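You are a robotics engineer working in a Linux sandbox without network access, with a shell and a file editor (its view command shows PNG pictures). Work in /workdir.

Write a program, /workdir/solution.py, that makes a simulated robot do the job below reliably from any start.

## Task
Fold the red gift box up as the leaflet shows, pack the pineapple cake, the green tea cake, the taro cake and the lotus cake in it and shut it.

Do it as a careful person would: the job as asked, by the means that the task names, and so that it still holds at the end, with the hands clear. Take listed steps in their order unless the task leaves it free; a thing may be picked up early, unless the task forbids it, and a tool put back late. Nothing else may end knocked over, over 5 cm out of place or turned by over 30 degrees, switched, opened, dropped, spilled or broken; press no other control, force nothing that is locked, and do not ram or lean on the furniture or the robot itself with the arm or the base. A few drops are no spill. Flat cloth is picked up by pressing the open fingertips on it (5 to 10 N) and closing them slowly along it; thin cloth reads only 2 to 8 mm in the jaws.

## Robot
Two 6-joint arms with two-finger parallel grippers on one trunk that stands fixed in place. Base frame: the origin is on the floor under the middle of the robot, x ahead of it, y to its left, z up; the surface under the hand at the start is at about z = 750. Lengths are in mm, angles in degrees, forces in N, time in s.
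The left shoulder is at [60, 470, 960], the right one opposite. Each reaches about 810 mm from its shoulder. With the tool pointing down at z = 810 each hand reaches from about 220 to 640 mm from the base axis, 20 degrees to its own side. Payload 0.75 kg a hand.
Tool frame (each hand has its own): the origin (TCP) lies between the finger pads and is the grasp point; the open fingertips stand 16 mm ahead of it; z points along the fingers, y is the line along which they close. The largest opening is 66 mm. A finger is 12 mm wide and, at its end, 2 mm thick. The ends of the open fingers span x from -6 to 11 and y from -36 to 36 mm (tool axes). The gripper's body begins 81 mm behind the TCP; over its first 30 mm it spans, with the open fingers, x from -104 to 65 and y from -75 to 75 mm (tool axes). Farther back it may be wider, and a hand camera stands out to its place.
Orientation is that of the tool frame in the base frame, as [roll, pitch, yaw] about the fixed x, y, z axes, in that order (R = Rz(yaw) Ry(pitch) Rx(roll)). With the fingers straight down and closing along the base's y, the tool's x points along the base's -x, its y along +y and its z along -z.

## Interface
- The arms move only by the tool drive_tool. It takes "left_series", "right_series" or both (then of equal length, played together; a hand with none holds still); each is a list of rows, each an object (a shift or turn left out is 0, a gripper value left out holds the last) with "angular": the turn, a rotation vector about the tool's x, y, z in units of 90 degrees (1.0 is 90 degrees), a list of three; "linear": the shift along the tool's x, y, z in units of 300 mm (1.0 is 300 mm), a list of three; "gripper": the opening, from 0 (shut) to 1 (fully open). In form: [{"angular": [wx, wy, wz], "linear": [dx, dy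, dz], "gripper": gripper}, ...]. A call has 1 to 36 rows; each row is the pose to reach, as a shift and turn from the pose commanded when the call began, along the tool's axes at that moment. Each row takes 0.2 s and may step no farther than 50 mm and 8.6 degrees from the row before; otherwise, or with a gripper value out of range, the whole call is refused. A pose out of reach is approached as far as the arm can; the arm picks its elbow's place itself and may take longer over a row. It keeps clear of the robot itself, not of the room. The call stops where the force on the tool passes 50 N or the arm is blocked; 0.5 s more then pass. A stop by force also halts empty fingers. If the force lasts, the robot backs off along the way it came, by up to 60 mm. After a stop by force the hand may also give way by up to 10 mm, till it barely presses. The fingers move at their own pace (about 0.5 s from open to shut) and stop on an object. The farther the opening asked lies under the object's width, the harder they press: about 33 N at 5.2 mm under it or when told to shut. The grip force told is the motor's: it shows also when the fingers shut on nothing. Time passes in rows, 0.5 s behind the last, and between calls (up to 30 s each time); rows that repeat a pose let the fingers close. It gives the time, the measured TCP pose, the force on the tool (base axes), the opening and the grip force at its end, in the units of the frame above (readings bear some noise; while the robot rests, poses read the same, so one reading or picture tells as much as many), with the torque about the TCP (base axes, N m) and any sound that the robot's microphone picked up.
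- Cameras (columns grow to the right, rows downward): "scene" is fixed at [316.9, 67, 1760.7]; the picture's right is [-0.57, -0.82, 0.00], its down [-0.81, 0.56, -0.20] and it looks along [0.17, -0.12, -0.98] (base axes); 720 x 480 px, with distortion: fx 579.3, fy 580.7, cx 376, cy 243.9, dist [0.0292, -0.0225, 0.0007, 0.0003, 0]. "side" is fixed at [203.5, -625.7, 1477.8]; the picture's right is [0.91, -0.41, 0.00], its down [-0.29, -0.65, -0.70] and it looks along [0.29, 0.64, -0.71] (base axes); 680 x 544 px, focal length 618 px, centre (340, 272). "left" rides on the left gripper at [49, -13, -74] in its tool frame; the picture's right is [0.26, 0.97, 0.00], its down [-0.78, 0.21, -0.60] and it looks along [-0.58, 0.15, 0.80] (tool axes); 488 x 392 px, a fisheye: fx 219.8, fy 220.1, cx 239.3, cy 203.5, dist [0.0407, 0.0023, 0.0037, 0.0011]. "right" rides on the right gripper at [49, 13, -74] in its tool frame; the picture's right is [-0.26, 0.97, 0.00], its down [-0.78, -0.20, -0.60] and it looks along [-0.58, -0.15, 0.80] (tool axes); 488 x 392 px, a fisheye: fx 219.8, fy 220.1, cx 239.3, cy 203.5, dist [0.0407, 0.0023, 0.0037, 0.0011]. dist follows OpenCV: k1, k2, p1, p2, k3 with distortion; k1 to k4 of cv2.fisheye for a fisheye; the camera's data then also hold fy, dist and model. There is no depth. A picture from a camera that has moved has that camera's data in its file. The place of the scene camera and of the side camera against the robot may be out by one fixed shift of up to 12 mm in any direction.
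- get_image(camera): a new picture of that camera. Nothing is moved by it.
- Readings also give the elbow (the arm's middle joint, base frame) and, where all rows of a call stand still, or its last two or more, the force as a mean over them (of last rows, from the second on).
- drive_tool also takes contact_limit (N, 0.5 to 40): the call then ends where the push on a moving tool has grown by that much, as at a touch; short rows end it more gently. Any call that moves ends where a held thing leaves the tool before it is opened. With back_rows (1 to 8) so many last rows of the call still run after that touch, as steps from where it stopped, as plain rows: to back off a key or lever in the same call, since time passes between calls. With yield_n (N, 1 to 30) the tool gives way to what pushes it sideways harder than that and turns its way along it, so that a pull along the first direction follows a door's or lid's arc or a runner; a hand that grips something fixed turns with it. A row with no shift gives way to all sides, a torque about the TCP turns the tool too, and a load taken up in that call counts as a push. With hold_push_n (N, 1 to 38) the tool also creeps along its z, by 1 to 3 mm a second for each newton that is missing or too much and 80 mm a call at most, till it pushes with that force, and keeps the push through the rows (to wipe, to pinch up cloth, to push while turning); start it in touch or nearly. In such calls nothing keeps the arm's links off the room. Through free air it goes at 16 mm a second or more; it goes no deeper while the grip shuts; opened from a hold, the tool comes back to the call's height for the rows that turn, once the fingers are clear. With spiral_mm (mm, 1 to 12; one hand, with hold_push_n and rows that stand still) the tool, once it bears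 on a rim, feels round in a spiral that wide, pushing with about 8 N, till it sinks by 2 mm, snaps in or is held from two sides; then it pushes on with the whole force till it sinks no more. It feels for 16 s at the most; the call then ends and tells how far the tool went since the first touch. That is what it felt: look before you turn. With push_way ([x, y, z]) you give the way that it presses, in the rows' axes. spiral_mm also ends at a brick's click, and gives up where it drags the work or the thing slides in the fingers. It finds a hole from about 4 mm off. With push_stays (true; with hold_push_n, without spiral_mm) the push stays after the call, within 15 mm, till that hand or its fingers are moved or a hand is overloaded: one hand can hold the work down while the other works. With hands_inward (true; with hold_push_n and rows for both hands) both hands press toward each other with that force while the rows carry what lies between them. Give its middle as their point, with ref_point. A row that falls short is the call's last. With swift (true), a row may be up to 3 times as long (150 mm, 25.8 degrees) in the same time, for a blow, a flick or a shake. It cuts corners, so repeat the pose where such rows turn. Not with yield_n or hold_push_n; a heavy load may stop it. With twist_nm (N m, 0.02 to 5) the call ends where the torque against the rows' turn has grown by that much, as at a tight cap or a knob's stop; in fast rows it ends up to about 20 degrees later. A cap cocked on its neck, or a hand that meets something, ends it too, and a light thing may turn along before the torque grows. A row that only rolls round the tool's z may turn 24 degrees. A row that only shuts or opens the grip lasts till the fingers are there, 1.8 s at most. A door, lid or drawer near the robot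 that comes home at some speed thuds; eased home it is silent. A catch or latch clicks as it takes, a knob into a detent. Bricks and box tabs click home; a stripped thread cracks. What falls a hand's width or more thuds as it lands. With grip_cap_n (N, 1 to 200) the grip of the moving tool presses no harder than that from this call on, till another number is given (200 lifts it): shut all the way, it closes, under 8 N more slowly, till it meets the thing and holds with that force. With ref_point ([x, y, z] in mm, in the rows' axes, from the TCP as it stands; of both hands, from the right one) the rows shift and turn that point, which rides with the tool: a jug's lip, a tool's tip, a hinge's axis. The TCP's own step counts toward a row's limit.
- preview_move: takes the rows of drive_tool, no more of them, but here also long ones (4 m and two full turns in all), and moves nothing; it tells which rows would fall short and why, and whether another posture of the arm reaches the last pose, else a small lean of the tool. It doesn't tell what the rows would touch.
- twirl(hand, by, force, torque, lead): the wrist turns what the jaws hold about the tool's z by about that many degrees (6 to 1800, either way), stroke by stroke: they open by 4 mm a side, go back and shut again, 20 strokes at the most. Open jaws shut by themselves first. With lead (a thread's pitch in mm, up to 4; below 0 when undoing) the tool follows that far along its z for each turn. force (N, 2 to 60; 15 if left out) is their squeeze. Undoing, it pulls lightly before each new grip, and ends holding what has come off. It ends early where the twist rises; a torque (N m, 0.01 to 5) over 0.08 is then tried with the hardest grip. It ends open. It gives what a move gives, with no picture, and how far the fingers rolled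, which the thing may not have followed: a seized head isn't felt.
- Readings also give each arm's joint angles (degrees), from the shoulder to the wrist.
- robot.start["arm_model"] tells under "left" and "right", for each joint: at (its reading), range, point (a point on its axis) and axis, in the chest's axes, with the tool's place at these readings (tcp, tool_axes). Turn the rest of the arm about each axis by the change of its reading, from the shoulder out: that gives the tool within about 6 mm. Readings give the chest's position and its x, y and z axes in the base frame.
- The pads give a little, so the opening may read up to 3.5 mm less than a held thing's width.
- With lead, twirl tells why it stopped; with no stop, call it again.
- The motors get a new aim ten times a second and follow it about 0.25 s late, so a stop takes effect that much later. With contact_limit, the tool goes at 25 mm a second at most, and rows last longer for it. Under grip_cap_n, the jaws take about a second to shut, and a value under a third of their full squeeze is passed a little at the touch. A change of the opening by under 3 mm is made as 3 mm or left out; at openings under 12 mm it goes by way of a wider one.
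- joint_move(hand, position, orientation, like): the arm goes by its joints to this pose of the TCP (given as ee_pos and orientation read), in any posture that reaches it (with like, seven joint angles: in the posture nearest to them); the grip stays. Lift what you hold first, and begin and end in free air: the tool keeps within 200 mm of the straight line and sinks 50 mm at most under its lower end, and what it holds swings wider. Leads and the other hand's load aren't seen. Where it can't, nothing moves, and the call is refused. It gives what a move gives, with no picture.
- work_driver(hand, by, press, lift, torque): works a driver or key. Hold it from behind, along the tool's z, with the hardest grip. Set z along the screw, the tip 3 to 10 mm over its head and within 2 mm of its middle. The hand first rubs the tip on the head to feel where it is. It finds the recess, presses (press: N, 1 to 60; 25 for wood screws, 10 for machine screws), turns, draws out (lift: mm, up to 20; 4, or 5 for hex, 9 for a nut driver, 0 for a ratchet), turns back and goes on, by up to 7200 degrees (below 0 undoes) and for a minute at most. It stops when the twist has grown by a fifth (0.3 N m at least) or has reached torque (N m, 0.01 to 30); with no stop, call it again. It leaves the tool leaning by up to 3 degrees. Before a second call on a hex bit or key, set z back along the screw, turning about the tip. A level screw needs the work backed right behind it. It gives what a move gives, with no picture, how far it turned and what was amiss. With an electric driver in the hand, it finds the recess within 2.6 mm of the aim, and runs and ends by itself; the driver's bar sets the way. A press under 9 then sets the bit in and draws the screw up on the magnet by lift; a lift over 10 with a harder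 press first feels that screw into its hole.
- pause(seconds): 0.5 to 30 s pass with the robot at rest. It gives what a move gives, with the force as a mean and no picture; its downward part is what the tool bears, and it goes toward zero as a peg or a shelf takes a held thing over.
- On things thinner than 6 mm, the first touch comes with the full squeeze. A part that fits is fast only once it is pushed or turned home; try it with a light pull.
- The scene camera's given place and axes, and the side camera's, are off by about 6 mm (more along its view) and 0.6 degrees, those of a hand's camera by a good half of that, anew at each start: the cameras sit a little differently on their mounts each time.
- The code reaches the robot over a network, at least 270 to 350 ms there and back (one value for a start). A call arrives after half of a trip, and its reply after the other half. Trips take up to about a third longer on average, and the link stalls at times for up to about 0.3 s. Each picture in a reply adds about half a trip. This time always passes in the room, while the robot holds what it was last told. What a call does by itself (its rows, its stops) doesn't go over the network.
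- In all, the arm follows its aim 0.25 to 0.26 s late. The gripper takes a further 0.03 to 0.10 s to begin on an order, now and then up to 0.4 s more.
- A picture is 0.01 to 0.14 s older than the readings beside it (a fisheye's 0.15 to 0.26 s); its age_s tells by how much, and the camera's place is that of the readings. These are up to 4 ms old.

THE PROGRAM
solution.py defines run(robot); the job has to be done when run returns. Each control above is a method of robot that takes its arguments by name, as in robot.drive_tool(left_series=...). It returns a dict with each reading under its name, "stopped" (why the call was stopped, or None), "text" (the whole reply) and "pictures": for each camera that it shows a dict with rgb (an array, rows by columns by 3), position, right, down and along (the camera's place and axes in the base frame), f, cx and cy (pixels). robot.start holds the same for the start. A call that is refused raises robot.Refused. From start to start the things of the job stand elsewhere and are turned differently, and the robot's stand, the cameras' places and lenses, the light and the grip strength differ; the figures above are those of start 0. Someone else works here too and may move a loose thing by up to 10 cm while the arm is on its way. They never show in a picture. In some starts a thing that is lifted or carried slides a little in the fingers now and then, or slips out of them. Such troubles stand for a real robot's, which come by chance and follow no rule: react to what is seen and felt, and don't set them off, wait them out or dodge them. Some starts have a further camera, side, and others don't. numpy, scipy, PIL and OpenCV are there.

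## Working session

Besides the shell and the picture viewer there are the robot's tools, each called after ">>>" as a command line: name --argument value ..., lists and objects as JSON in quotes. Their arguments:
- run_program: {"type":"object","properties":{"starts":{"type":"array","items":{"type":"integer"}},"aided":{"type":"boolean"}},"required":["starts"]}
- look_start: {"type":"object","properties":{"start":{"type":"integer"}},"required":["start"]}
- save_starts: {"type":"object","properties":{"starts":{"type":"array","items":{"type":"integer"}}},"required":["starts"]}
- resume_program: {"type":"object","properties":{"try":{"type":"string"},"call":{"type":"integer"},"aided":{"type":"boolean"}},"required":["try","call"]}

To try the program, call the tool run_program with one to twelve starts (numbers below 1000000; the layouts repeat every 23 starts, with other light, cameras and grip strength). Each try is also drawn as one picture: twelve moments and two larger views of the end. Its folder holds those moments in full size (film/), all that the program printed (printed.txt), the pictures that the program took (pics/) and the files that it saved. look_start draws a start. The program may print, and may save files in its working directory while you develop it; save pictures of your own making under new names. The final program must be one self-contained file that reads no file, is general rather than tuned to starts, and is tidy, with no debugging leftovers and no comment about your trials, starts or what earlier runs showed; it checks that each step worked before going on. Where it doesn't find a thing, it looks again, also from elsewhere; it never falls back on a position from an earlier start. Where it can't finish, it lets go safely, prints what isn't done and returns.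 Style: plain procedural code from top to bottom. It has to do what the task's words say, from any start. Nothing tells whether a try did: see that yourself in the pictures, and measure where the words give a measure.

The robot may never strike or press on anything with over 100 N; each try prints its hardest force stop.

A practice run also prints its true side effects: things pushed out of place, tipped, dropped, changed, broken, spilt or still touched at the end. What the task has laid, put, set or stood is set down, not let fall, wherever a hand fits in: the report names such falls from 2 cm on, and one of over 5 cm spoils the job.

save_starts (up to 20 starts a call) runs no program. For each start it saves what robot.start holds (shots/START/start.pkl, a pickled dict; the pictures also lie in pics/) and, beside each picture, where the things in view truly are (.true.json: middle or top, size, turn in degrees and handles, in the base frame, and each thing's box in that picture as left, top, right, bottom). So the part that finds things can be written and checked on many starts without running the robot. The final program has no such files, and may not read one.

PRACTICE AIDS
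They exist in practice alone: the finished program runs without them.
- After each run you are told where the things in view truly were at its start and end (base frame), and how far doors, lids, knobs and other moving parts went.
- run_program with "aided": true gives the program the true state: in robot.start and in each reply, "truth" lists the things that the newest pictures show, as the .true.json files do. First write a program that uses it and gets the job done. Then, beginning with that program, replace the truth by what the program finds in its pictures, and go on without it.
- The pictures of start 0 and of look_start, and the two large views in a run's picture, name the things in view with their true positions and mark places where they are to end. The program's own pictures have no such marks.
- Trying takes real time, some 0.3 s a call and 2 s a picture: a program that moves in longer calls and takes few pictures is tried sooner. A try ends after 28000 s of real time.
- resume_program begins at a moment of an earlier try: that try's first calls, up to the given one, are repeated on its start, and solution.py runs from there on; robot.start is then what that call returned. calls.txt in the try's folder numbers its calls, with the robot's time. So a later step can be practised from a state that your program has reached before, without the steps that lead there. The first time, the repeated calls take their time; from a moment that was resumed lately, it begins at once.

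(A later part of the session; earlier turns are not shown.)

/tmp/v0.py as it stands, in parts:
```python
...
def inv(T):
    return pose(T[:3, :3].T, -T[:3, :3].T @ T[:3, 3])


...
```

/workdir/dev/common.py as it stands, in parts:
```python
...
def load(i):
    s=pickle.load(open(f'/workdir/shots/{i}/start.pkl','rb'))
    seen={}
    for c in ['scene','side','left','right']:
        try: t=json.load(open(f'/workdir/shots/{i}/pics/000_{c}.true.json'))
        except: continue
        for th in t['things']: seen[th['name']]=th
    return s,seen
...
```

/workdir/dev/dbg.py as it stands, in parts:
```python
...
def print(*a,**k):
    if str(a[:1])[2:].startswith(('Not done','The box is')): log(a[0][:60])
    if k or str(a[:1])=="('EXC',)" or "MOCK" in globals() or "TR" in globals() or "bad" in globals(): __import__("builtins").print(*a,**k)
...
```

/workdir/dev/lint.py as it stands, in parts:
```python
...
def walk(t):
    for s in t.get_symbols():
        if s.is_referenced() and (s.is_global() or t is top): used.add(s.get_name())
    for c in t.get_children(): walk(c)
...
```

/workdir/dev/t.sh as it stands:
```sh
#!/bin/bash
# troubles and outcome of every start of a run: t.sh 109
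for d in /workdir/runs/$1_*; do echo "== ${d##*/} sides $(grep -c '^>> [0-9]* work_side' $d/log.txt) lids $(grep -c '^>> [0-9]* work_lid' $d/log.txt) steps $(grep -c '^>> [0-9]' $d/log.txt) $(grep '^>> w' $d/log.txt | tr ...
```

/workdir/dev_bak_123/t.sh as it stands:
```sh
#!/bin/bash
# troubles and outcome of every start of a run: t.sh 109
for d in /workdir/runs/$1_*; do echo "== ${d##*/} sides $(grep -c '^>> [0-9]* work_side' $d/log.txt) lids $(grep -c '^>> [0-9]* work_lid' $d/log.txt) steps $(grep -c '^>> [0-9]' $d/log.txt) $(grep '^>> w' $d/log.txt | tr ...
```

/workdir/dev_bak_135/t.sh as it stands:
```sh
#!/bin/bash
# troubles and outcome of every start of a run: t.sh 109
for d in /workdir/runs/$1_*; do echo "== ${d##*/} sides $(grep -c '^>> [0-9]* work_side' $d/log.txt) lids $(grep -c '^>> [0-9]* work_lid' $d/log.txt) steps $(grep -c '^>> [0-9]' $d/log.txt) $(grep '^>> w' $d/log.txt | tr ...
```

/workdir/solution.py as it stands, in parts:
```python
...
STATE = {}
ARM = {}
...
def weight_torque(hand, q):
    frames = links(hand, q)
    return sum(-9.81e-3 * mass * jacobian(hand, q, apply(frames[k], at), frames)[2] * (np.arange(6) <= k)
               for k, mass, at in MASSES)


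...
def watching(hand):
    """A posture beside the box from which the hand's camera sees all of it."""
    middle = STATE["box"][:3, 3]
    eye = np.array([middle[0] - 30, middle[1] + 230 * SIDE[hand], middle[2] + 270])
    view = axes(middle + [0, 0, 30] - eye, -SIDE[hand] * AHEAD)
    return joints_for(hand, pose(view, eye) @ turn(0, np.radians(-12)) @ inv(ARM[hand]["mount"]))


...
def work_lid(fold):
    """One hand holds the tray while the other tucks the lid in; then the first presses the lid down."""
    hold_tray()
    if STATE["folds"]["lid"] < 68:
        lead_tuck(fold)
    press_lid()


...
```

```bash
cd /workdir/dev && ./t.sh 201
```

```text
== 201_start1075 sides 6 lids 2 steps 41  w 8.2 w 17.4
TROUBLE the taro cake isn't in the fingers ['park:1502', 'pick:1479']
TROUBLE stopped in row 12 (left hand): the arm was blocked (hand on something outside) ['work_lid:1666', 'press_lid:1673']
The box is folded, packed and shut.
== 201_start1076 sides 6 lids 1 steps 38  w 12.6 w 8.1
TROUBLE the green tea cake isn't in the fingers ['park:1502', 'pick:1479']
The box is folded, packed and shut.
== 201_start1077 sides 6 lids 1 steps 40  w 8.1 w 17.8
The box is folded, packed and shut.
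== 201_start1078 sides 6 lids 1 steps 36  w 8.0 w 18.4
The box is folded, packed and shut.
== 201_start1079 sides 6 lids 1 steps 40  w 8.1 w 8.1
The box is folded, packed and shut.
== 201_start1080 sides 6 lids 1 steps 37  w 8.6 w 18.2
The box is folded, packed and shut.
== 201_start1081 sides 6 lids 1 steps 38  w 8.2 w 8.0
TROUBLE stopped in row 5 (right hand): the held thing left the tool ['pack:1531', 'pick:1477']
The box is folded, packed and shut.
== 201_start1082 sides 6 lids 2 steps 42  w 10.3 w 17.6
TROUBLE the taro cake isn't in the fingers ['park:1502', 'pick:1479']
TROUBLE stopped in row 13 (left hand): the arm was blocked ['work_lid:1666', 'press_lid:1673']
The box is folded, packed and shut.
== 201_start1083 sides 6 lids 1 steps 39  w 15.2 w 17.9
TROUBLE the lotus cake isn't in the fingers ['pack:1531', 'pick:1479']
The box is folded, packed and shut.
== 201_start1084 sides 6 lids 1 steps 40  w 10.8 w 18.3
The box is folded, packed and shut.
== 201_start1085 sides 6 lids 1 steps 37  w 8.1 w 18.0
The box is folded, packed and shut.
== 201_start1086 sides 6 lids 1 steps 40  w 9.0 w 18.9
TROUBLE the lotus cake isn't in the fingers ['park:1502', 'pick:1479']
The box is folded, packed and shut.
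```

```bash
cd /workdir/dev; mkdir -p good201 && cp k.py b.py m.py c.py v.py t.py s.py p.py l.py z.py good201/; for s in 1075 1082; do sed -n '/turn_tuck/,$p' ../runs/201_start$s/log.txt | sed 's/back=.*inner-=90//; s/outer+=90 outer-=90 top+=90 top-=90//' | cut -c1-330; done; for s in 1075 1076 1082 1083 1086 1081; do grep -B3 -A8 "TROUBLE.*pick" ../runs/201_start$s/log.txt | grep -v "^look" | cut -c1-150; echo; done
```

```text
>> 565 turn_tuck
look 0.53 (3s) box [423.2  24.1 745. ] 89.1 moved [ 0.1 -0.  -0. ]  lid=-27  tuck=51 wing+=85 wing-=83
#24 look:  | box None
>> 583 work_lid
   ! 599 stopped in row 12 (left hand): the arm was blocked (hand on something outside); the commanded pose is now the measured one
TROUBLE stopped in row 12 (left hand): the arm was blocked (hand on something outside); the commanded pose is now the measured one ['work_lid:1666', 'press_lid:1673', 'move:380', 'send:1952', 'send:357']
#25 trouble:  | box None
look 0.65 (3s) box [410.3  33.8 745. ] 97.5 moved [ 9.5 13.   8.4]  lid=73  tuck=100 wing+=83 wing-=81
#26 look:  | box None
>> 616 bring
look 0.65 (1s) box [427.9  25.2 745. ] 90.2 moved [0.2 2.1 0.2]  lid=73  tuck=102 wing+=81 wing-=80
#27 look:  | box None
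>> 629 work_lid
   lid r at [-66.1  -9.7  53.9] aim [-64. -10.  56.] F [-0.6  0.  13.3] w 0.0
look 0.64 (3s) box [425.5  23.2 745. ] 88.9 moved [-2.1  2.4 -1.2]  lid=86  tuck=85 wing+=81 wing-=80
#28 look:  | box None
The box is folded, packed and shut.
CHECKPOINT end call 644
>> 623 turn_tuck
look 0.55 (3s) box [427.1  23.5 754.7] 90.1 moved [-0.3  0.3 -0.2]  lid=-28  tuck=46 wing+=84 wing-=87
#24 look:  | box None
>> 644 work_lid
   ! 656 stopped in row 13 (left hand): the arm was blocked; the commanded pose is now the measured one
TROUBLE stopped in row 13 (left hand): the arm was blocked; the commanded pose is now the measured one ['work_lid:1666', 'press_lid:1673', 'move:380', 'send:1952', 'send:357']
#25 trouble:  | box None
look 0.60 (3s) box [413.   30.7 754.7] 99.7 moved [ 7.2 14.   9.6]  lid=73  tuck=93 wing+=83 wing-=85
#26 look:  | box None
>> 673 bring
look 0.60 (1s) box [428.5  24.9 754.7] 89.9 moved [-0.1  1.5 -0.1]  lid=72  tuck=93 wing+=81 wing-=83
#27 look:  | box None
>> 686 work_lid
   lid r at [-65.4  -5.8  53.6] aim [-64. -10.  56.] F [-3.   0.3 13.9] w 0.0
look 0.60 (3s) box [424.8  22.8 754.7] 88.6 moved [-2.1  3.7 -1.4]  lid=85  tuck=85 wing+=81 wing-=83
#28 look:  | box None
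The box is folded, packed and shut.
CHECKPOINT end call 703
found (10s, 8 pics) p[495.6 250.8] g[457.5 375.2] t[ 355.1 -212.3] l[ 416.2 -288.8]
>> 54 park taro
  near taro [ 356.2 -212.7]
TROUBLE the taro cake isn't in the fingers ['park:1502', 'pick:1479']
#0 trouble:  | box None
found (2s, 8 pics) t[ 354.1 -309.4]
>> 88 park taro
  near taro [ 354.1 -308.9]
>> 105 park lotus
  near lotus [ 417. -288.]
>> 122 park pineapple
  near pineapple [495.9 252.8]

  near lotus [ 275.8 -225.4]
>> 74 park green tea
  near green tea [447.7 222.1]
TROUBLE the green tea cake isn't in the fingers ['park:1502', 'pick:1479']
#0 trouble:  | box None
found (3s, 8 pics) g[440.7 305.7]
>> 105 park green tea
  near green tea [438.7 309.7]
>> 120 place_blank
#1 look:  | box None
>> 126 drag_blank

  near pineapple [378.3 407.2]
>> 73 park taro
  near taro [ 390.3 -126.6]
TROUBLE the taro cake isn't in the fingers ['park:1502', 'pick:1479']
#0 trouble:  | box None
found (2s, 8 pics) t[ 348.2 -210.8]
>> 109 park taro
  near taro [ 349.6 -208.7]
>> 126 park green tea
  near green tea [502.5 408.3]
>> 144 park lotus
  near lotus [570.9 -80. ]

#17 look:  | box None
>> 395 pack lotus
  near lotus [ 481.  -302.5]
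TROUBLE the lotus cake isn't in the fingers ['pack:1531', 'pick:1479']
#18 trouble:  | box None
#19 look:  | box None
found (6s, 8 pics) l[ 469.4 -376. ]
>> 434 pack lotus
  near lotus [ 470.4 -377.1]
#20 look:  | box None

  near green tea [387.9 325.4]
>> 96 park lotus
  near lotus [ 538.1 -144.5]
TROUBLE the lotus cake isn't in the fingers ['park:1502', 'pick:1479']
#0 trouble:  | box None
found (3s, 8 pics) l[ 475.9 -208.6]
>> 132 park lotus
  near lotus [ 475.5 -208.3]
>> 148 place_blank
#1 look:  | box None
>> 154 drag_blank

>> 449 pack lotus
  near lotus [ 507. -383.]
   ! 461 stopped in row 5 (right hand): the held thing left the tool; the commanded pose is now the measured one
TROUBLE stopped in row 5 (right hand): the held thing left the tool; the commanded pose is now the measured one ['pack:1531', 'pick:1477', 'move:380',
#17 trouble:  | box None
#18 look:  | box None
found (2s, 8 pics) l[ 506.7 -383.3]
>> 489 pack lotus
  near lotus [ 507.  -382.9]
#19 look:  | box None
```

```bash
cd /workdir/dev && python3 -c "
import cv2,numpy as np
a=[cv2.imread('/workdir/runs/201_start%d/pk25.png'%s) for s in (1075,1082)]; w=max(i.shape[1] for i in a)
cv2.imwrite('/workdir/v/m.png',np.vstack([np.pad(i,((0,0),(0,w-i.shape[1]),(0,0))) for i in a]))
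import pickle
np.set_printoptions(suppress=True,precision=1)
for s in (1075,1082):
    p,T,st,arms,_=pickle.load(open('/workdir/runs/201_start%d/pk25.pkl'%s,'rb'))
    for h,(P,q,g) in arms.items(): print(s,h,(np.linalg.inv(st['box'])@P)[:3,3],np.degrees(q),g)
"; sed -n 585,600p ../runs/201_start1075/calls.txt | tr '\n' ';'
```

```text
1075 left [ -4.4 -19.   64.5] [ 38.9  55.3  52.1  34.9  70.2 124.1] 63.818146690665095
1075 right [-61.3  -6.8  77.8] [39.6 37.7 86.9 43.7 40.8  1.9] 0
1082 left [  3.6 -27.2  73.1] [ 37.2  54.5  50.1  32.7  75.2 121. ] 63.126939502192904
1082 right [-61.8  -6.8  78. ] [37.7 36.9 85.5 48.  42.7  7.6] 0
585 1191.0 s drive_tool;586 1192.3 s drive_tool;587 1193.5 s drive_tool;588 1195.8 s drive_tool;589 1197.0 s drive_tool;590 1200.6 s drive_tool;591 1202.7 s drive_tool;592 1203.9 s drive_tool;593 1205.1 s drive_tool;594 1206.3 s drive_tool;595 1214.0 s drive_tool;596 1217.3 s drive_tool;597 1218.5 s drive_tool;598 1221.4 s drive_tool;599 1224.4 s drive_tool;600 1224.8 s get_image;
```

View /workdir/v/m.png

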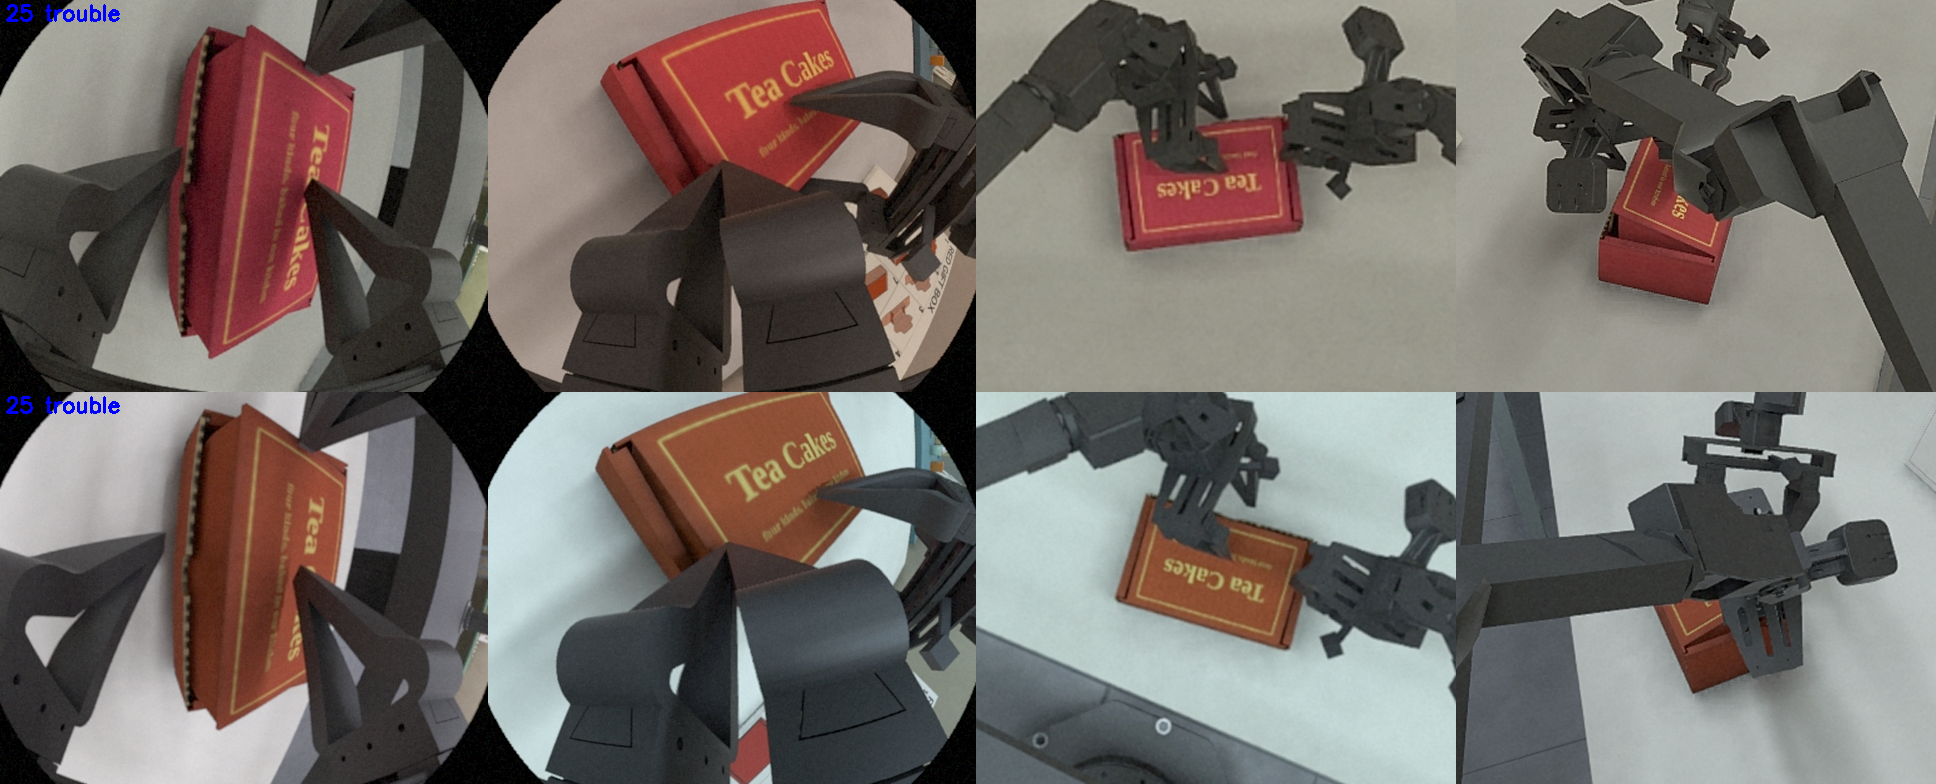

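```bash
cd /workdir/dev; grep -h "TROUBLE.*blocked" ../runs/1[1-9]*/log.txt ../runs/2*/log.txt | grep -o "(left hand)\|(right hand)\|\[.*" | cut -c1-90 | paste - - | sed 's/:[0-9]*//g' | sort | uniq -c; cat > an56.py <<'E'
exec(open('/workdir/solution.py').read())
import builtins,glob; print=builtins.print
for q in ([39,55,52,35,70,124],[42,62,45,16,62,32],[42,55,57,55,98,-44],[-8,45,48,-14,86,-72],[-2,40,54,27,59,112]): print(q,weight_torque('left',np.radians(q)))
st,arm,n=pickle.load(open('/workdir/runs/201_start1075/583.ck','rb')); STATE.update(st); ARM.update(arm)
print('watch',np.degrees(watching('left')),weight_torque('left',watching('left')))
def send(c,**o):
    for h in c: ARM[h]['q']=ARM[h]['wanted']; ARM[h]['grip']=c[h][-1][1]
    print(traceback.extract_stack()[-3].name,max(map(len,c.values())),np.degrees(ARM['left']['q']).round(),weight_torque('left',ARM['left']['q'])[1:3])
work_lid(110)
E
python3 an56.py
```

```text
      3 (left hand)	['work_lid', 'press_lid', 'move', 'send', 'send']
[39, 55, 52, 35, 70, 124] [ 0.  10.2  4.  -0.4 -0.1 -0. ]
[42, 62, 45, 16, 62, 32] [ 0.  10.8  4.3 -0.1  0.3  0. ]
[42, 55, 57, 55, 98, -44] [ 0.   9.9  3.7 -0.8 -0.4  0.1]
[-8, 45, 48, -14, 86, -72] [ 0.   9.8  4.3  0.1  0.1 -0. ]
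[-2, 40, 54, 27, 59, 112] [ 0.   9.8  4.6 -0.3  0.3  0. ]
watch [ 15.   14.8 123.4  90.6  59.5  27.6] [ 0.   6.   3.1 -0.5 -0.6  0. ]
hold_tray 7 [ 15.  15. 123.  91.  59.  27.] [6.  3.1]
hold_tray 7 [ 15.  15. 123.  91.  59.  27.] [6.  3.1]
hold_tray 2 [ 15.  15. 123.  91.  59.  27.] [6.  3.1]
lead_tuck 10 [ 60.  17.  82.  19.  54. 144.] [7.6 4.5]
lead_tuck 6 [ 60.  20.  90.  22.  43. 138.] [7.7 4.3]
lead_tuck 34 [ 42.  55.  47.  35.  67. 127.] [10.4  4.2]
lead_tuck 12 [ 42.  57.  50.  35.  64. 124.] [10.4  4.1]
press_lid 2 [ 42.  57.  50.  35.  64. 124.] [10.4  4.1]
press_lid 10 [ 42.  57.  50.  35.  64. 124.] [10.4  4.1]
press_lid 14 [ 38.  48.  53.  35.  71. 124.] [10.   4.2]
press_lid 3 [ 38.  48.  53.  35.  71. 124.] [10.   4.2]
press_lid 2 [ 38.  48.  53.  35.  71. 124.] [10.   4.2]
press_lid 2 [ 38.  48.  53.  35.  71. 124.] [10.   4.2]
let_go 8 [ 38.  48.  53.  35.  71. 124.] [10.   4.2]
```

```bash
cd /workdir/dev && sed -n '/^    for push, grip, squeeze/,/^def hold_ears/p' s.py; cat lint.py mk.sh e12.py; cat k.py b.py m.py c.py v.py t.py s.py p.py l.py z.py > /tmp/all.py; wc /tmp/all.py; awk 'length>135{print FILENAME":"FNR": "length}' k.py b.py m.py c.py v.py t.py s.py p.py l.py z.py | tr '\n' ' '; python3 - <<'E'
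import ast
t=ast.parse(open('/tmp/all.py').read())
print([f.name for f in t.body if isinstance(f,ast.FunctionDef) and not ast.get_docstring(f)])
for f in ast.walk(t):
    if isinstance(f,ast.FunctionDef):
        loads={n.id for n in ast.walk(f) if isinstance(n,ast.Name) and isinstance(n.ctx,ast.Load)}
        st={n.id for n in ast.walk(f) if isinstance(n,ast.Name) and isinstance(n.ctx,ast.Store)}|{a.arg for a in f.args.args}
        if st-loads-{'_'}: print(f.name,st-loads)
E
```

```text
    for push, grip, squeeze, pull in ((15, 0, 14, 6), (28, 0, 10, 6), (30, 15, 10, 0), (36, 0, 200, 22), (38, 15, 200, 0), (40, 0, 200, 22)):
        if not STATE["heard"]:
            move(presser, T, speed=25, force=-push * UP)
            tip_side(hand, n, grasp, 13, pull, grip=grip, grip_cap_n=squeeze)
    grasp[2, 3] = (tip_pose(hand) - STATE["box"])[2, 3] + 1
    if STATE["heard"]:
        move(hand, grip=28)
        move(presser, force=-30 * UP)
    move(presser, T)
    move(presser, shift(0, 0, 10) @ T, aside)
    send({presser: swing(presser, HOME, 66)})
    tip_side(hand, n, grasp, 0, 0)
    move(hand, grip=0, grip_cap_n=16)
    slide_box(hand, grasp, path[::-1])


def latch_side(hand, n):
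    """Rock the squeezed side wall till its tabs stand over their slots and click in; where that fails, press them in."""
    def rock(*stops):
        for angle, press in stops:
            if not STATE["heard"]:
                tip_side(hand, n, grasp, angle, press)
        if STATE["heard"]:
            move(hand, grip=40)
        tip_side(hand, n, grasp, 0, 0)

    helper, grasp = other(hand), inv(STATE["box"]) @ ARM[hand]["aim"]
    grasp[::2, 3] = 85 * SIDE[hand], (tip_pose(hand) - STATE["box"])[2, 3]
    rock((8, 10), (-3, 0), (8, 14), (14, 15), (19, 16), (23, 16))
    if not STATE["heard"] and STATE["folds"]["outer" + "+-"[n == "+"]] < 80:
        spread_walls(helper)
        step_back(helper)
        rock((8, 14), (14, 15), (19, 16), (23, 16))
    if not STATE["heard"]:
        press_fold(hand, n, grasp)
    if not STATE["heard"]:
        hold(helper, -38 * SIDE[hand], -18, 20)
    release(hand, 60)
    step_back(helper)


def press_tops():
    """Lay the fingers across the tops of both side walls and press them home."""
    poses = {hand: tool([80 * s, 0, 63], [-0.87 * s, 0, -0.5], -UP) @ shift(0, 0, 14) for hand, s in SIDE.items()}
    send({hand: swing(hand, joints_for(hand, shift(0, 0, 30) @ T), 0) for hand, T in poses.items()})
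    send({hand: route(hand, [T], 30) + route(hand, [T], force=-15 * UP) + 3 * route(hand, [T], force=-31 * UP)[-1:] for hand, T in poses.items()})
    send({hand: route(hand, [T]) + route(hand, [shift(0, 0, 40) @ T]) for hand, T in poses.items()})


def bring(goal):
    """Take the finished tray between the fingertips of both hands, and slide it to a pose."""
    def rows(hand, box, u, z, push):
        return route(hand, [touching(hand, [u * SIDE[hand], 0, z], 40, box)], 60, force=-push * SIDE[hand] * box[:3, 0])

    start = STATE["box"]
    send({hand: swing(hand, joints_for(hand, touching(hand, [125 * SIDE[hand], 0, 60], 40)), 0) for hand in HANDS})
    for stop in ((start, 100, 25, 0), (start, 90, 25, 0), (start, 90, 25, 7), (blend(start, goal, 0.5), 90, 25, 7), (goal, 90, 25, 7),
                 (goal, 92, 25, 0), (goal, 125, 45, 0)):
        send({hand: rows(hand, *stop) for hand in HANDS})
    STATE["box"] = goal


def hold_ears(hand, n):
import ast,builtins,sys,symtable
src=open(sys.argv[1] if sys.argv[1:] else '/workdir/solution.py').read().split('# ---- debug helpers')[0]
top=symtable.symtable(src,'s','exec'); defined={s.get_name() for s in top.get_symbols() if s.is_assigned() or s.is_imported() or s.is_namespace()}; used=set()
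def walk(t):
    for s in t.get_symbols():
        if s.is_referenced() and (s.is_global() or t is top): used.add(s.get_name())
    for c in t.get_children(): walk(c)
walk(top)
print('undefined',used-defined-set(dir(builtins)),'unused',defined-used-{'run'})
for f in ast.parse(src).body:
    if isinstance(f,ast.FunctionDef):
        st={n.id for n in ast.walk(f) if isinstance(n,ast.Name) and isinstance(n.ctx,ast.Store)}|{a.arg for n in ast.walk(f) if isinstance(n,ast.arguments) for a in n.args}
        ld={n.id for n in ast.walk(f) if isinstance(n,ast.Name) and isinstance(n.ctx,ast.Load)}
        if st-ld-{'_'}: print(f.name,'unused',st-ld-{'_'})
        if st&{g.name for g in ast.parse(src).body if isinstance(g,ast.FunctionDef)}: print(f.name,'shadows')
#!/bin/bash
cd /workdir/dev; cat k.py b.py m.py c.py v.py t.py $(ls -U s.py p.py l.py z.py 2>/dev/null) dbg.py $1 > ../solution.py; python3 -m py_compile ../solution.py
def main(robot):
    real_run(Counted(robot))
 1886 11982 87004 /tmp/all.py
m.py:101: 139 m.py:195: 138 v.py:45: 154 s.py:124: 138 s.py:140: 149 s.py:306: 141 s.py:351: 146 s.py:403: 136 p.py:85: 154 p.py:123: 139 p.py:126: 145 z.py:196: 137 ['unit', 'shift', 'pose', 'twist', 'untwist', 'inv', 'apply', 'read_pose', 'read_joints', 'camera_pose', 'mirrored', 'weight_torque', 'joints_for', 'note', 'blend', 'move', 'begin', 'level', 'axes', 'tool', 'stand_aside', 'on_table', 'other', 'let_go', 'step_back', 'press_front_wall', 'slide_box', 'release', 'lid_frame', 'hold_tray', 'press_lid', 'find_blank', 'raise_wall', 'face_box', 'work_ears', 'fold_ears', 'work_side', 'pack_cakes', 'shut_lid', 'run']
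```

```bash
cd /workdir/dev && wc -l k.py b.py m.py c.py v.py t.py s.py p.py l.py z.py && cat k.py b.py m.py
```

```text
  119 k.py
  123 b.py
  221 m.py
  136 c.py
  110 v.py
  188 t.py
  421 s.py
  236 p.py
  125 l.py
  207 z.py
 1886 total
import contextlib
import itertools
import operator
import re

import numpy as np
import cv2
from scipy.optimize import least_squares
from scipy.spatial.transform import Rotation as Rot

HANDS = ("left", "right")
SIDE = {"left": 1.0, "right": -1.0}
UPPER, FORE, WRIST = np.hypot(60.0, 300.0), 300.0, 199.7
BEND = np.arctan2(60.0, 300.0)
FIRST = operator.itemgetter(0)


def unit(v):
    v = np.asarray(v, float)
    return v / np.linalg.norm(v)


def turn(axis, angle):
    """Homogeneous turn by angle (radians) about axis 0, 1 or 2."""
    i, j = (axis + 1) % 3, (axis + 2) % 3
    T = np.eye(4)
    T[i, i] = T[j, j] = np.cos(angle)
    T[j, i] = np.sin(angle)
    T[i, j] = -T[j, i]
    return T


def shift(x, y, z):
    T = np.eye(4)
    T[:3, 3] = x, y, z
    return T


def pose(R, p):
    T = np.eye(4)
    T[:3, :3], T[:3, 3] = R, p
    return T


def twist(v):
    return pose(cv2.Rodrigues(np.array(v[3:6], float))[0], v[:3])


def untwist(T):
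    return np.r_[T[:3, 3], Rot.from_matrix(T[:3, :3]).as_rotvec()]


def inv(T):
    return pose(T[:3, :3].T, -T[:3, :3].T @ T[:3, 3])


def apply(T, P):
    return np.asarray(P, float) @ T[:3, :3].T + T[:3, 3]


def links(hand, q):
    """Frames after each of the six joints, then the tool frame."""
    s = SIDE[hand]
    out = [shift(60, 470 * s, 959.9) @ turn(2, -s * q[0])]
    out.append(out[-1] @ turn(1, q[1]))
    out.append(out[-1] @ shift(60, 0, 300) @ turn(1, q[2]))
    out.append(out[-1] @ turn(2, -s * q[3]))
    out.append(out[-1] @ shift(0, 0, FORE) @ turn(1, q[4]))
    out.append(out[-1] @ turn(2, -s * q[5]))
    out.append(out[-1] @ shift(0, 0, WRIST))
    return out


def solve_joints(hand, T):
    """Joint angles for a tool pose, elbow up and wrist bent down; None if out of reach."""
    s = SIDE[hand]
    w = apply(T, [0, 0, -WRIST]) - [60, 470 * s, 959.9]
    d = np.linalg.norm(w)
    if d > UPPER + FORE - 0.5:
        return None
    q0 = -s * np.arctan2(w[1], w[0])
    q1 = np.arctan2(np.hypot(w[0], w[1]), w[2]) - np.arccos((UPPER ** 2 + d * d - FORE ** 2) / (2 * UPPER * d)) - BEND
    q2 = np.arccos((d * d - UPPER ** 2 - FORE ** 2) / (2 * UPPER * FORE)) + BEND
    M = (turn(2, -s * q0) @ turn(1, q1 + q2))[:3, :3].T @ T[:3, :3]
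    return np.array([q0, q1, q2, -s * np.arctan2(M[1, 2], M[0, 2]), np.arccos(np.clip(M[2, 2], -1, 1)),
                     -s * np.arctan2(M[2, 1], -M[2, 0])])


def read_pose(reply, hand):
    return pose(Rot.from_euler("xyz", reply[hand + "_orientation"], degrees=True).as_matrix(), reply[hand + "_ee_pos"])


def read_joints(reply, hand):
    return np.radians(np.delete(reply[hand + "_joint angles"], 2))


def camera_pose(pic):
    R = Rot.from_matrix(np.c_[pic["right"], pic["down"], pic["along"]]).as_matrix()
    return pose(R, pic["position"])


def project(pic, P):
    """Pixels of points given in the camera's own axes."""
    x, y, z = P[..., 0], P[..., 1], P[..., 2]
    k = pic.get("dist")
    if pic.get("model") == "fisheye":
        r = np.hypot(x, y) + 1e-9
        t = np.arctan2(r, z)
        g = t * np.polyval([k[3], k[2], k[1], k[0], 1], t * t) / r
        a, b = x * g, y * g
    else:
        z = np.maximum(z, 1.0)
        a, b = x / z, y / z
        if k is not None:
            r2 = np.minimum(a * a + b * b, 1.5)
            g = np.polyval([k[4], k[1], k[0], 1], r2)
            a, b = (a * g + 2 * k[2] * a * b + k[3] * (r2 + 2 * a * a),
                    b * g + k[2] * (r2 + 2 * b * b) + 2 * k[3] * a * b)
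    return np.stack([pic["cx"] + pic["f"] * a, pic["cy"] + pic.get("fy", pic["f"]) * b], -1)


# ---------------------------------------------------------------- the box

def mirrored(half):
    return half + [(-u, v) for u, v in half[::-1]]


def make_panels():
    """name -> (parent, axis of the crease, its sense, its place, outline in the flat blank)."""
    notch = [(11 * np.sin(a), -107 + 11 * np.cos(a)) for a in np.radians([10, 30, 50, 70, 90])]
    panels = {
        "floor": (None, 0, 0, 0, mirrored([(88.3, -54), (88.3, 54)])),
        "front": ("floor", 0, -1, -54, mirrored(notch + [(85, -107), (85, -54)])),
        "back": ("floor", 0, 1, 54, mirrored([(85, 54), (85, 107)])),
        "lid": ("back", 0, 1, 107, mirrored([(77, 107), (77, 211.4)])),
        "tuck": ("lid", 0, 1, 211.4, mirrored([(72, 211.4), (72, 238), (69.7, 246), (65, 252.5), (58, 256.7), (50, 258)])),
    }
    ear = [(85, 56), (131, 57), (135, 61), (135, 88.5), (110, 103), (85, 104.5)]
    wing = [(77, 108.5), (89, 113), (99, 121), (110, 135), (120.5, 154), (120.5, 189.5), (77, 204.5)]
    for s, n in ((1, "+"), (-1, "-")):
        for name, parent, at, outline in (
                ("outer", "floor", 88.3, [(88.3, -55), (142, -55), (142, 55), (88.3, 55)]),
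                ("top", "outer" + n, 141.3, [(141.3, -51), (148.1, -51), (148.1, 51), (141.3, 51)]),
                ("inner", "top" + n, 148.1, [(148.1, -51), (199.3, -48), (199.3, 48), (148.1, 51)]),
                ("fear", "front", 85, [(u, -v) for u, v in ear[::-1]]),
                ("bear", "back", 85, ear),
                ("wing", "lid", 77, wing)):
            panels[name + n] = (parent, 1, -s, s * at, [(s * u, v) for u, v in outline[::s]])
    return panels


PANELS = make_panels()
FLAT = dict.fromkeys(PANELS, 0.0)
CARD = 3.0


def panel_frames(folds):
    """Where each panel of the flat blank lies in the box's frame, for fold angles in degrees."""
    frames = {}
    for name, (parent, axis, sense, at, _) in PANELS.items():
        if parent is None:
            frames[name] = np.eye(4)
            continue
        p = np.array([at * axis, at * (1 - axis), CARD / 2])
        frames[name] = frames[parent] @ shift(*p) @ turn(axis, sense * np.radians(folds[name])) @ shift(*-p)
    return frames


def make_rims():
    """name -> points along the panel's outline and the outward direction at each."""
    rims = {}
    for name, panel in PANELS.items():
        corners = np.array(panel[4], float)
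        points, normals, dense = [], [], []
        for a, b in zip(corners, np.roll(corners, -1, 0)):
            n = max(1, int(np.linalg.norm(b - a) / 5))
            d = unit(b - a)
            points += [np.r_[a + (b - a) * (i + 0.5) / n, 0] for i in range(n)]
            dense += [np.r_[a + (b - a) * i / n, 0] for i in range(n)]
            normals += [[d[1], -d[0], 0]] * n
        rims[name] = np.array(points), np.array(normals), np.array(dense)
    return rims


RIMS = make_rims()


def silhouette(pic, view, folds):
    """Rim points of the model that lie on its outline in the picture: panel, point, pixel, outward direction."""
    frames = panel_frames(folds)
    h, w = pic["rgb"].shape[:2]
    mask = np.zeros((h, w), np.uint8)
    names, points, pixels, normals = [], [], [], []
    for name, (P, N, dense) in RIMS.items():
        T = view @ frames[name]
        for z in (0, CARD / 2, CARD):
            cv2.fillPoly(mask, [np.round(project(pic, apply(T, dense + [0, 0, z])) * 8).astype(np.int32)], 1, shift=3)
        low, high = project(pic, apply(T, P)), project(pic, apply(T, P + [0, 0, CARD]))
        along = project(pic, apply(T, P + np.cross([0, 0, 1], N))) - low
        n = np.c_[along[:, 1], -along[:, 0]] / (np.linalg.norm(along, axis=1)[:, None] + 1e-9)
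        n *= np.sign(np.sum(n * (project(pic, apply(T, P + N)) - low), 1))[:, None]
        upper = np.sum((high - low) * n, 1) > 0
        names += [name] * len(P)
        points.append(P + np.outer(upper, [0, 0, CARD]))
        pixels.append(np.where(upper[:, None], high, low))
        normals.append(n)
    names, points, pixels, normals = np.array(names), np.vstack(points), np.vstack(pixels), np.vstack(normals)
    keep = np.all((pixels > 6) & (pixels < [w - 7, h - 7]), 1)
    for step in (2, 4):
        at = np.clip(np.round(pixels + step * normals).astype(int), 0, [w - 1, h - 1])
        keep &= mask[at[:, 1], at[:, 0]] == 0
    return names[keep], points[keep], pixels[keep], normals[keep], mask


def redness(pic):
    """How much of each pixel is red card (0 to 1), and its brightness against the table's."""
    if "red" not in pic:
        rgb = cv2.GaussianBlur(pic["rgb"].astype(np.float32), (0, 0), 0.7)
        low = rgb.min(2)
        pale = rgb[(low > 0.55 * rgb.max(2)) & (low > 0.7 * np.percentile(low, 98))]
        rgb /= np.median(pale, 0) if len(pale) > 50 else 160.0
        rest = np.maximum(rgb[..., 1], 0.5 * (rgb[..., 1] + rgb[..., 2]))
        pic["even"] = rgb
        pic["red"] = (rgb[..., 0] - rest) / (rgb[..., 0] + rest + 0.15)
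    return pic["red"], pic["even"]


def find_edges(pic, pixels, normals, reach):
    """For each outline point, how far outward the card really ends; NaN where that isn't seen."""
    red, even = redness(pic)
    steps = np.arange(-reach - 3, reach + 3.01, 0.5)
    at = (pixels[:, None] + steps[None, :, None] * normals[:, None]).astype(np.float32)
    r = cv2.remap(red, at[..., 0], at[..., 1], cv2.INTER_LINEAR)
    g = cv2.remap(even[..., 1], at[..., 0], at[..., 1], cv2.INTER_LINEAR)
    slope = g[:, 7:-5] - g[:, 5:-7]
    good = (r[:, 1:-11] > 0.2) & (r[:, 11:-1] < 0.14) & (g[:, 11:-1] > 0.55) & (slope > 0.04)
    good &= (slope >= g[:, 8:-4] - g[:, 6:-6]) & (slope >= g[:, 6:-6] - g[:, 4:-8])
    best = np.argmin(np.where(good, np.abs(steps[6:-6]) - 10 * slope, 1e3), 1)
    rows = np.arange(len(pixels))
    a, b, c = (g[rows, best + 7 + k] - g[rows, best + 5 + k] for k in (-1, 0, 1))
    fine = 0.25 * (a - c) / np.minimum(a - 2 * b + c, -1e-6)
    return np.where(good[rows, best], steps[6:-6][best] + np.clip(fine, -0.5, 0.5), np.nan)


# ---------------------------------------------------------------- moving the arms

TIP = shift(2.5, 0, 16)
MASSES = [(1, 0.79, [20, 0, 226]), (2, 0.32, [0, 0, 106]), (3, 0.41, [0, 0, 251]), (4, 0.12, [0, 0, 47]),
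          (5, 0.85, [-17, 0, 109])]
STIFFNESS = np.array([75.0, 340.0, 270.0, 70.0, 90.0, 15.0])
SAG = np.radians([0, 0.145, 0.09, 0.4, 0.3, 0])
DRAG = np.radians([0.16, 0.33, 0.42, 0.2, 0.2, 0.25])
DRAG_BY_LOAD = np.radians([0, 0.058, 0, 0, 0, 0])
HOME = np.radians([10, -5, 95, 0, 80, 0])
LOWEST = np.radians([-100, -95, 16, -160, 7, -165])
HIGHEST = np.radians([120, 67, 170, 160, 120, 165])

STATE = {}
ARM = {}


class Trouble(Exception):
    """A step could not be done."""


def jacobian(hand, q, point=None, frames=None):
    """Shift (mm) and turn of a point on the arm for each radian of each joint."""
    frames = frames or links(hand, q)
    point = (frames[6] @ TIP)[:3, 3] if point is None else point
    lines = np.array([frames[i][:3, 1] if i in (1, 2, 4) else -SIDE[hand] * frames[i][:3, 2] for i in range(6)])
    return np.c_[np.cross(lines, point - np.array([F[:3, 3] for F in frames[:6]])), lines].T


def weight_torque(hand, q):
    frames = links(hand, q)
    return sum(-9.81e-3 * mass * jacobian(hand, q, apply(frames[k], at), frames)[2] * (np.arange(6) <= k)
               for k, mass, at in MASSES)


def tip_pose(hand, q=None):
    """Where the fingertips truly are."""
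    arm = ARM[hand]
    return arm["base"] @ links(hand, (arm["q"] if q is None else q) + arm["offsets"])[6] @ TIP


def joints_for(hand, T):
    q = solve_joints(hand, inv(ARM[hand]["base"]) @ T @ inv(TIP))
    if q is None or np.any(q < LOWEST) or np.any(q > HIGHEST):
        raise Trouble("a place is out of the %s hand's reach" % hand)
    return q - ARM[hand]["offsets"]


def note(reply):
    STATE["reply"] = reply
    for hand in HANDS:
        q = read_joints(reply, hand)
        miss = read_pose(reply, hand)[:3, 3] - links(hand, q)[6][:3, 3]
        J = jacobian(hand, q)[:3]
        ARM[hand]["q"] = q + J.T @ np.linalg.solve(J @ J.T + 1e4 * np.eye(3), miss)
    return reply


def jump(hand, q):
    """Go to a posture by the joints. This also makes the commanded pose known again."""
    T = links(hand, q)[6]
    note(STATE["robot"].joint_move(hand=hand, position=T[:3, 3].tolist(),
                                   orientation=Rot.from_matrix(T[:3, :3]).as_euler("xyz", degrees=True).tolist()))
    ARM[hand].update(command=T, wanted=q, aim=tip_pose(hand, q), lean=np.zeros(6), trim=np.zeros(6), force=np.zeros(3),
                     guessed=False)


def command_for(hand, T, force):
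    """The pose to command so that the soft arm, with its sag and friction, gets to T and pushes there."""
    arm = ARM[hand]
    q = joints_for(hand, T)
    load = weight_torque(hand, q)
    arm["lean"] = np.clip(arm["lean"] + (q - arm["wanted"]) / np.radians(0.1), -1, 1)
    arm.update(wanted=q, aim=T, force=force)
    push = jacobian(hand, q)[:3].T @ force / 1000 / STIFFNESS
    return links(hand, q - SAG * load + arm["lean"] * (DRAG + DRAG_BY_LOAD * np.abs(load)) + push + arm["trim"])[6]


def blend(A, B, t):
    step = untwist(inv(A) @ B)
    return A @ twist(step * t)


def send(commands, **options):
    """Play lists of (commanded pose, opening), one list a hand. Card that gives way in the jaws doesn't end them."""
    count = max(len(rows) for rows in commands.values())
    queue = [{hand: rows[min(i, len(rows) - 1)] for hand, rows in commands.items()} for i in range(count)]
    while queue:
        part, series = [], {hand + "_series": [] for hand in queue[0]}
        last = {hand: ARM[hand]["command"] for hand in queue[0]}
        while queue and len(part) < 36:
            steps = [untwist(inv(last[hand]) @ queue[0][hand][0]) for hand in last]
            n = 1 + int(max(max(np.linalg.norm(v[:3]) / 45, np.linalg.norm(v[3:]) / np.radians(8)) for v in steps))
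            row = {hand: (blend(last[hand], T, 1 / n), grip) for hand, (T, grip) in queue[0].items()}
            ways = {hand: untwist(inv(ARM[hand]["command"]) @ row[hand][0]) / np.repeat([300, np.pi / 2], 3) for hand in last}
            if max(np.linalg.norm(v.reshape(2, 3), axis=1).max() for v in ways.values()) > 0.97:
                break
            for hand, v in ways.items():
                series[hand + "_series"].append({"linear": v[:3].tolist(), "angular": v[3:].tolist(), "gripper": float(row[hand][1] / 66)})
                last[hand] = row[hand][0]
            part.append(row)
            queue = queue[n == 1:]
        reply = note(STATE["robot"].drive_tool(**series, **options))
        STATE["heard"] += [line for line in reply["text"].splitlines() if "click" in line]
        for hand in last:
            ARM[hand]["command"], ARM[hand]["grip"] = part[-1][hand]
        if reply["stopped"]:
            held = {hand: (arm["command"], arm["grip"]) for hand, arm in ARM.items()}
            for hand, arm in ARM.items():
                arm.update(command=links(hand, arm["q"] - SAG * weight_torque(hand, arm["q"]))[6], guessed=True)
            slip = re.search(r"row (\d+).*held thing left", reply["stopped"])
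            if STATE["carrying"] or not slip:
                raise Trouble(reply["stopped"])
            queue = [{**held, **row} for row in part[int(slip[1]) - 1:] + queue]


def route(hand, poses, speed=100, grip=None, force=(0, 0, 0)):
    """Commands along straight lines through the given fingertip poses, at a speed in mm/s."""
    arm = ARM[hand]
    poses = [arm["aim"]] + list(poses)
    steps = [untwist(inv(A) @ B) for A, B in zip(poses, poses[1:])]
    ends = np.cumsum([max(np.linalg.norm(v[:3]), 120 * np.linalg.norm(v[3:]), 1e-6) for v in steps])
    n = max(2, int(np.ceil(ends[-1] / (0.2 * speed))))
    marks = np.linspace(0, ends[-1], n + 1)[1:]
    if ends[-1] / n > 5:
        marks = np.r_[marks[:-1], ends[-1] - np.array([0.35, 0.08, 0]) * ends[-1] / n]
    before, rows = arm["force"], []
    for k, t in enumerate(np.interp(marks, np.r_[0, ends], np.arange(len(poses)))):
        i = min(int(t), len(steps) - 1)
        push = before + (np.asarray(force) - before) * min(1, (k + 1) / 2)
        rows.append((command_for(hand, blend(poses[i], poses[i + 1], t - i), push), arm["grip"] if grip is None else grip))
    return rows


def move(hand, *poses, speed=100, grip=None, force=(0, 0, 0), **options):
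    send({hand: route(hand, poses or [ARM[hand]["aim"]], speed, grip, force)}, **options)


def settle(hand, within=1.0):
    """In free air, work off what friction has left between the fingertips and their aim."""
    arm = ARM[hand]
    for _ in range(3):
        if np.linalg.norm(tip_pose(hand)[:3, 3] - arm["aim"][:3, 3]) < within:
            break
        miss = arm["wanted"] - arm["q"]
        off = np.abs(miss) * np.linalg.norm(jacobian(hand, arm["q"])[:3], axis=0) > 0.4 * within
        behind = off & (miss * arm["lean"] > 0) & (np.abs(arm["lean"]) > 0.9)
        arm["trim"] = np.clip(arm["trim"] + np.where(behind, miss, 0), -0.01, 0.01)
        arm["lean"] = np.where(off, np.sign(miss), arm["lean"])
        move(hand)


def swing(hand, q, grip=None):
    """Commands that take the arm to a posture by its joints, without letting the fingertips dip on the way."""
    start = ARM[hand]["wanted"]
    poses = [tip_pose(hand, between) for between in np.linspace(start, q, 2 + int(np.max(np.abs(q - start)) / np.radians(5)))]
    lowest = min(poses[0][2, 3], poses[-1][2, 3], 900)
    ARM[hand]["trim"] = np.zeros(6)
    return route(hand, [shift(0, 0, max(0, lowest - T[2, 3])) @ T for T in poses[1:]], 170, grip)


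def straight(hand, T):
    """Poses on the straight line to T, turned the way round that the wrist can go."""
    ends = ARM[hand]["aim"][:3, 3], T[:3, 3]
    postures = np.linspace(ARM[hand]["wanted"], joints_for(hand, T), 9)
    return [pose(tip_pose(hand, q)[:3, :3], p) for q, p in zip(postures, np.linspace(*ends, 9))]


def holding():
    """Whether the cake that was taken up still keeps the jaws apart."""
    hand, width, _ = STATE["carrying"]
    return abs(STATE["reply"][hand + "_grip_width"] - width) < 8


def recover():
    """Put a held cake back, let go, draw both hands back from whatever they touch, and take up the home posture."""
    for hand in HANDS:
        ARM[hand].update(wanted=ARM[hand]["q"], aim=tip_pose(hand), force=np.zeros(3))
    if STATE["carrying"]:
        hand, _, T = STATE["carrying"]
        with contextlib.suppress(Trouble, STATE["robot"].Refused):
            move(hand, shift(0, 0, 75 + (T - tip_pose(hand))[2, 3]) @ tip_pose(hand))
            move(hand, *straight(hand, shift(0, 0, 75) @ T))
            if holding():
                move(hand, T)
        STATE["carrying"] = None
    widths = {hand: STATE["reply"][hand + "_grip_width"] for hand in HANDS}
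    for back in (0, 70):
        for hand in HANDS:
            with contextlib.suppress(Trouble, STATE["robot"].Refused):
                T = ARM[hand]["aim"]
                if T[2, 3] < 960:
                    move(hand, shift(0, 0, 2 + back / 3) @ T @ shift(0, 0, -back), grip=min(66, widths[hand] + 22) * (widths[hand] > 0.7))
    for hand in HANDS:
        jump(hand, HOME)
    send({hand: swing(hand, HOME, 66) for hand in HANDS}, grip_cap_n=200)


def attempt(step, *args):
    """Do a step; where it goes wrong, let go and say so."""
    try:
        step(*args)
        return True
    except (Trouble, STATE["robot"].Refused) as why:
        print("%s: %s" % (step.__name__, why))
        recover()
        return False


def begin(robot):
    STATE.update(robot=robot, heard=[], fixed={}, views=[], folds=dict(FLAT), loose=set(), cakes={}, carrying=None)
    for hand in HANDS:
        mount = inv(read_pose(robot.start, hand) @ TIP) @ camera_pose(robot.start["pictures"][hand])
        ARM[hand] = dict(base=np.eye(4), offsets=np.zeros(6), given_mount=mount, mount=mount, grip=66.0)
    for name in ("scene", "side"):
        if name in robot.start["pictures"]:
            STATE["fixed"][name] = camera_pose(robot.start["pictures"][name])
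    for hand in HANDS:
        jump(hand, HOME)
```

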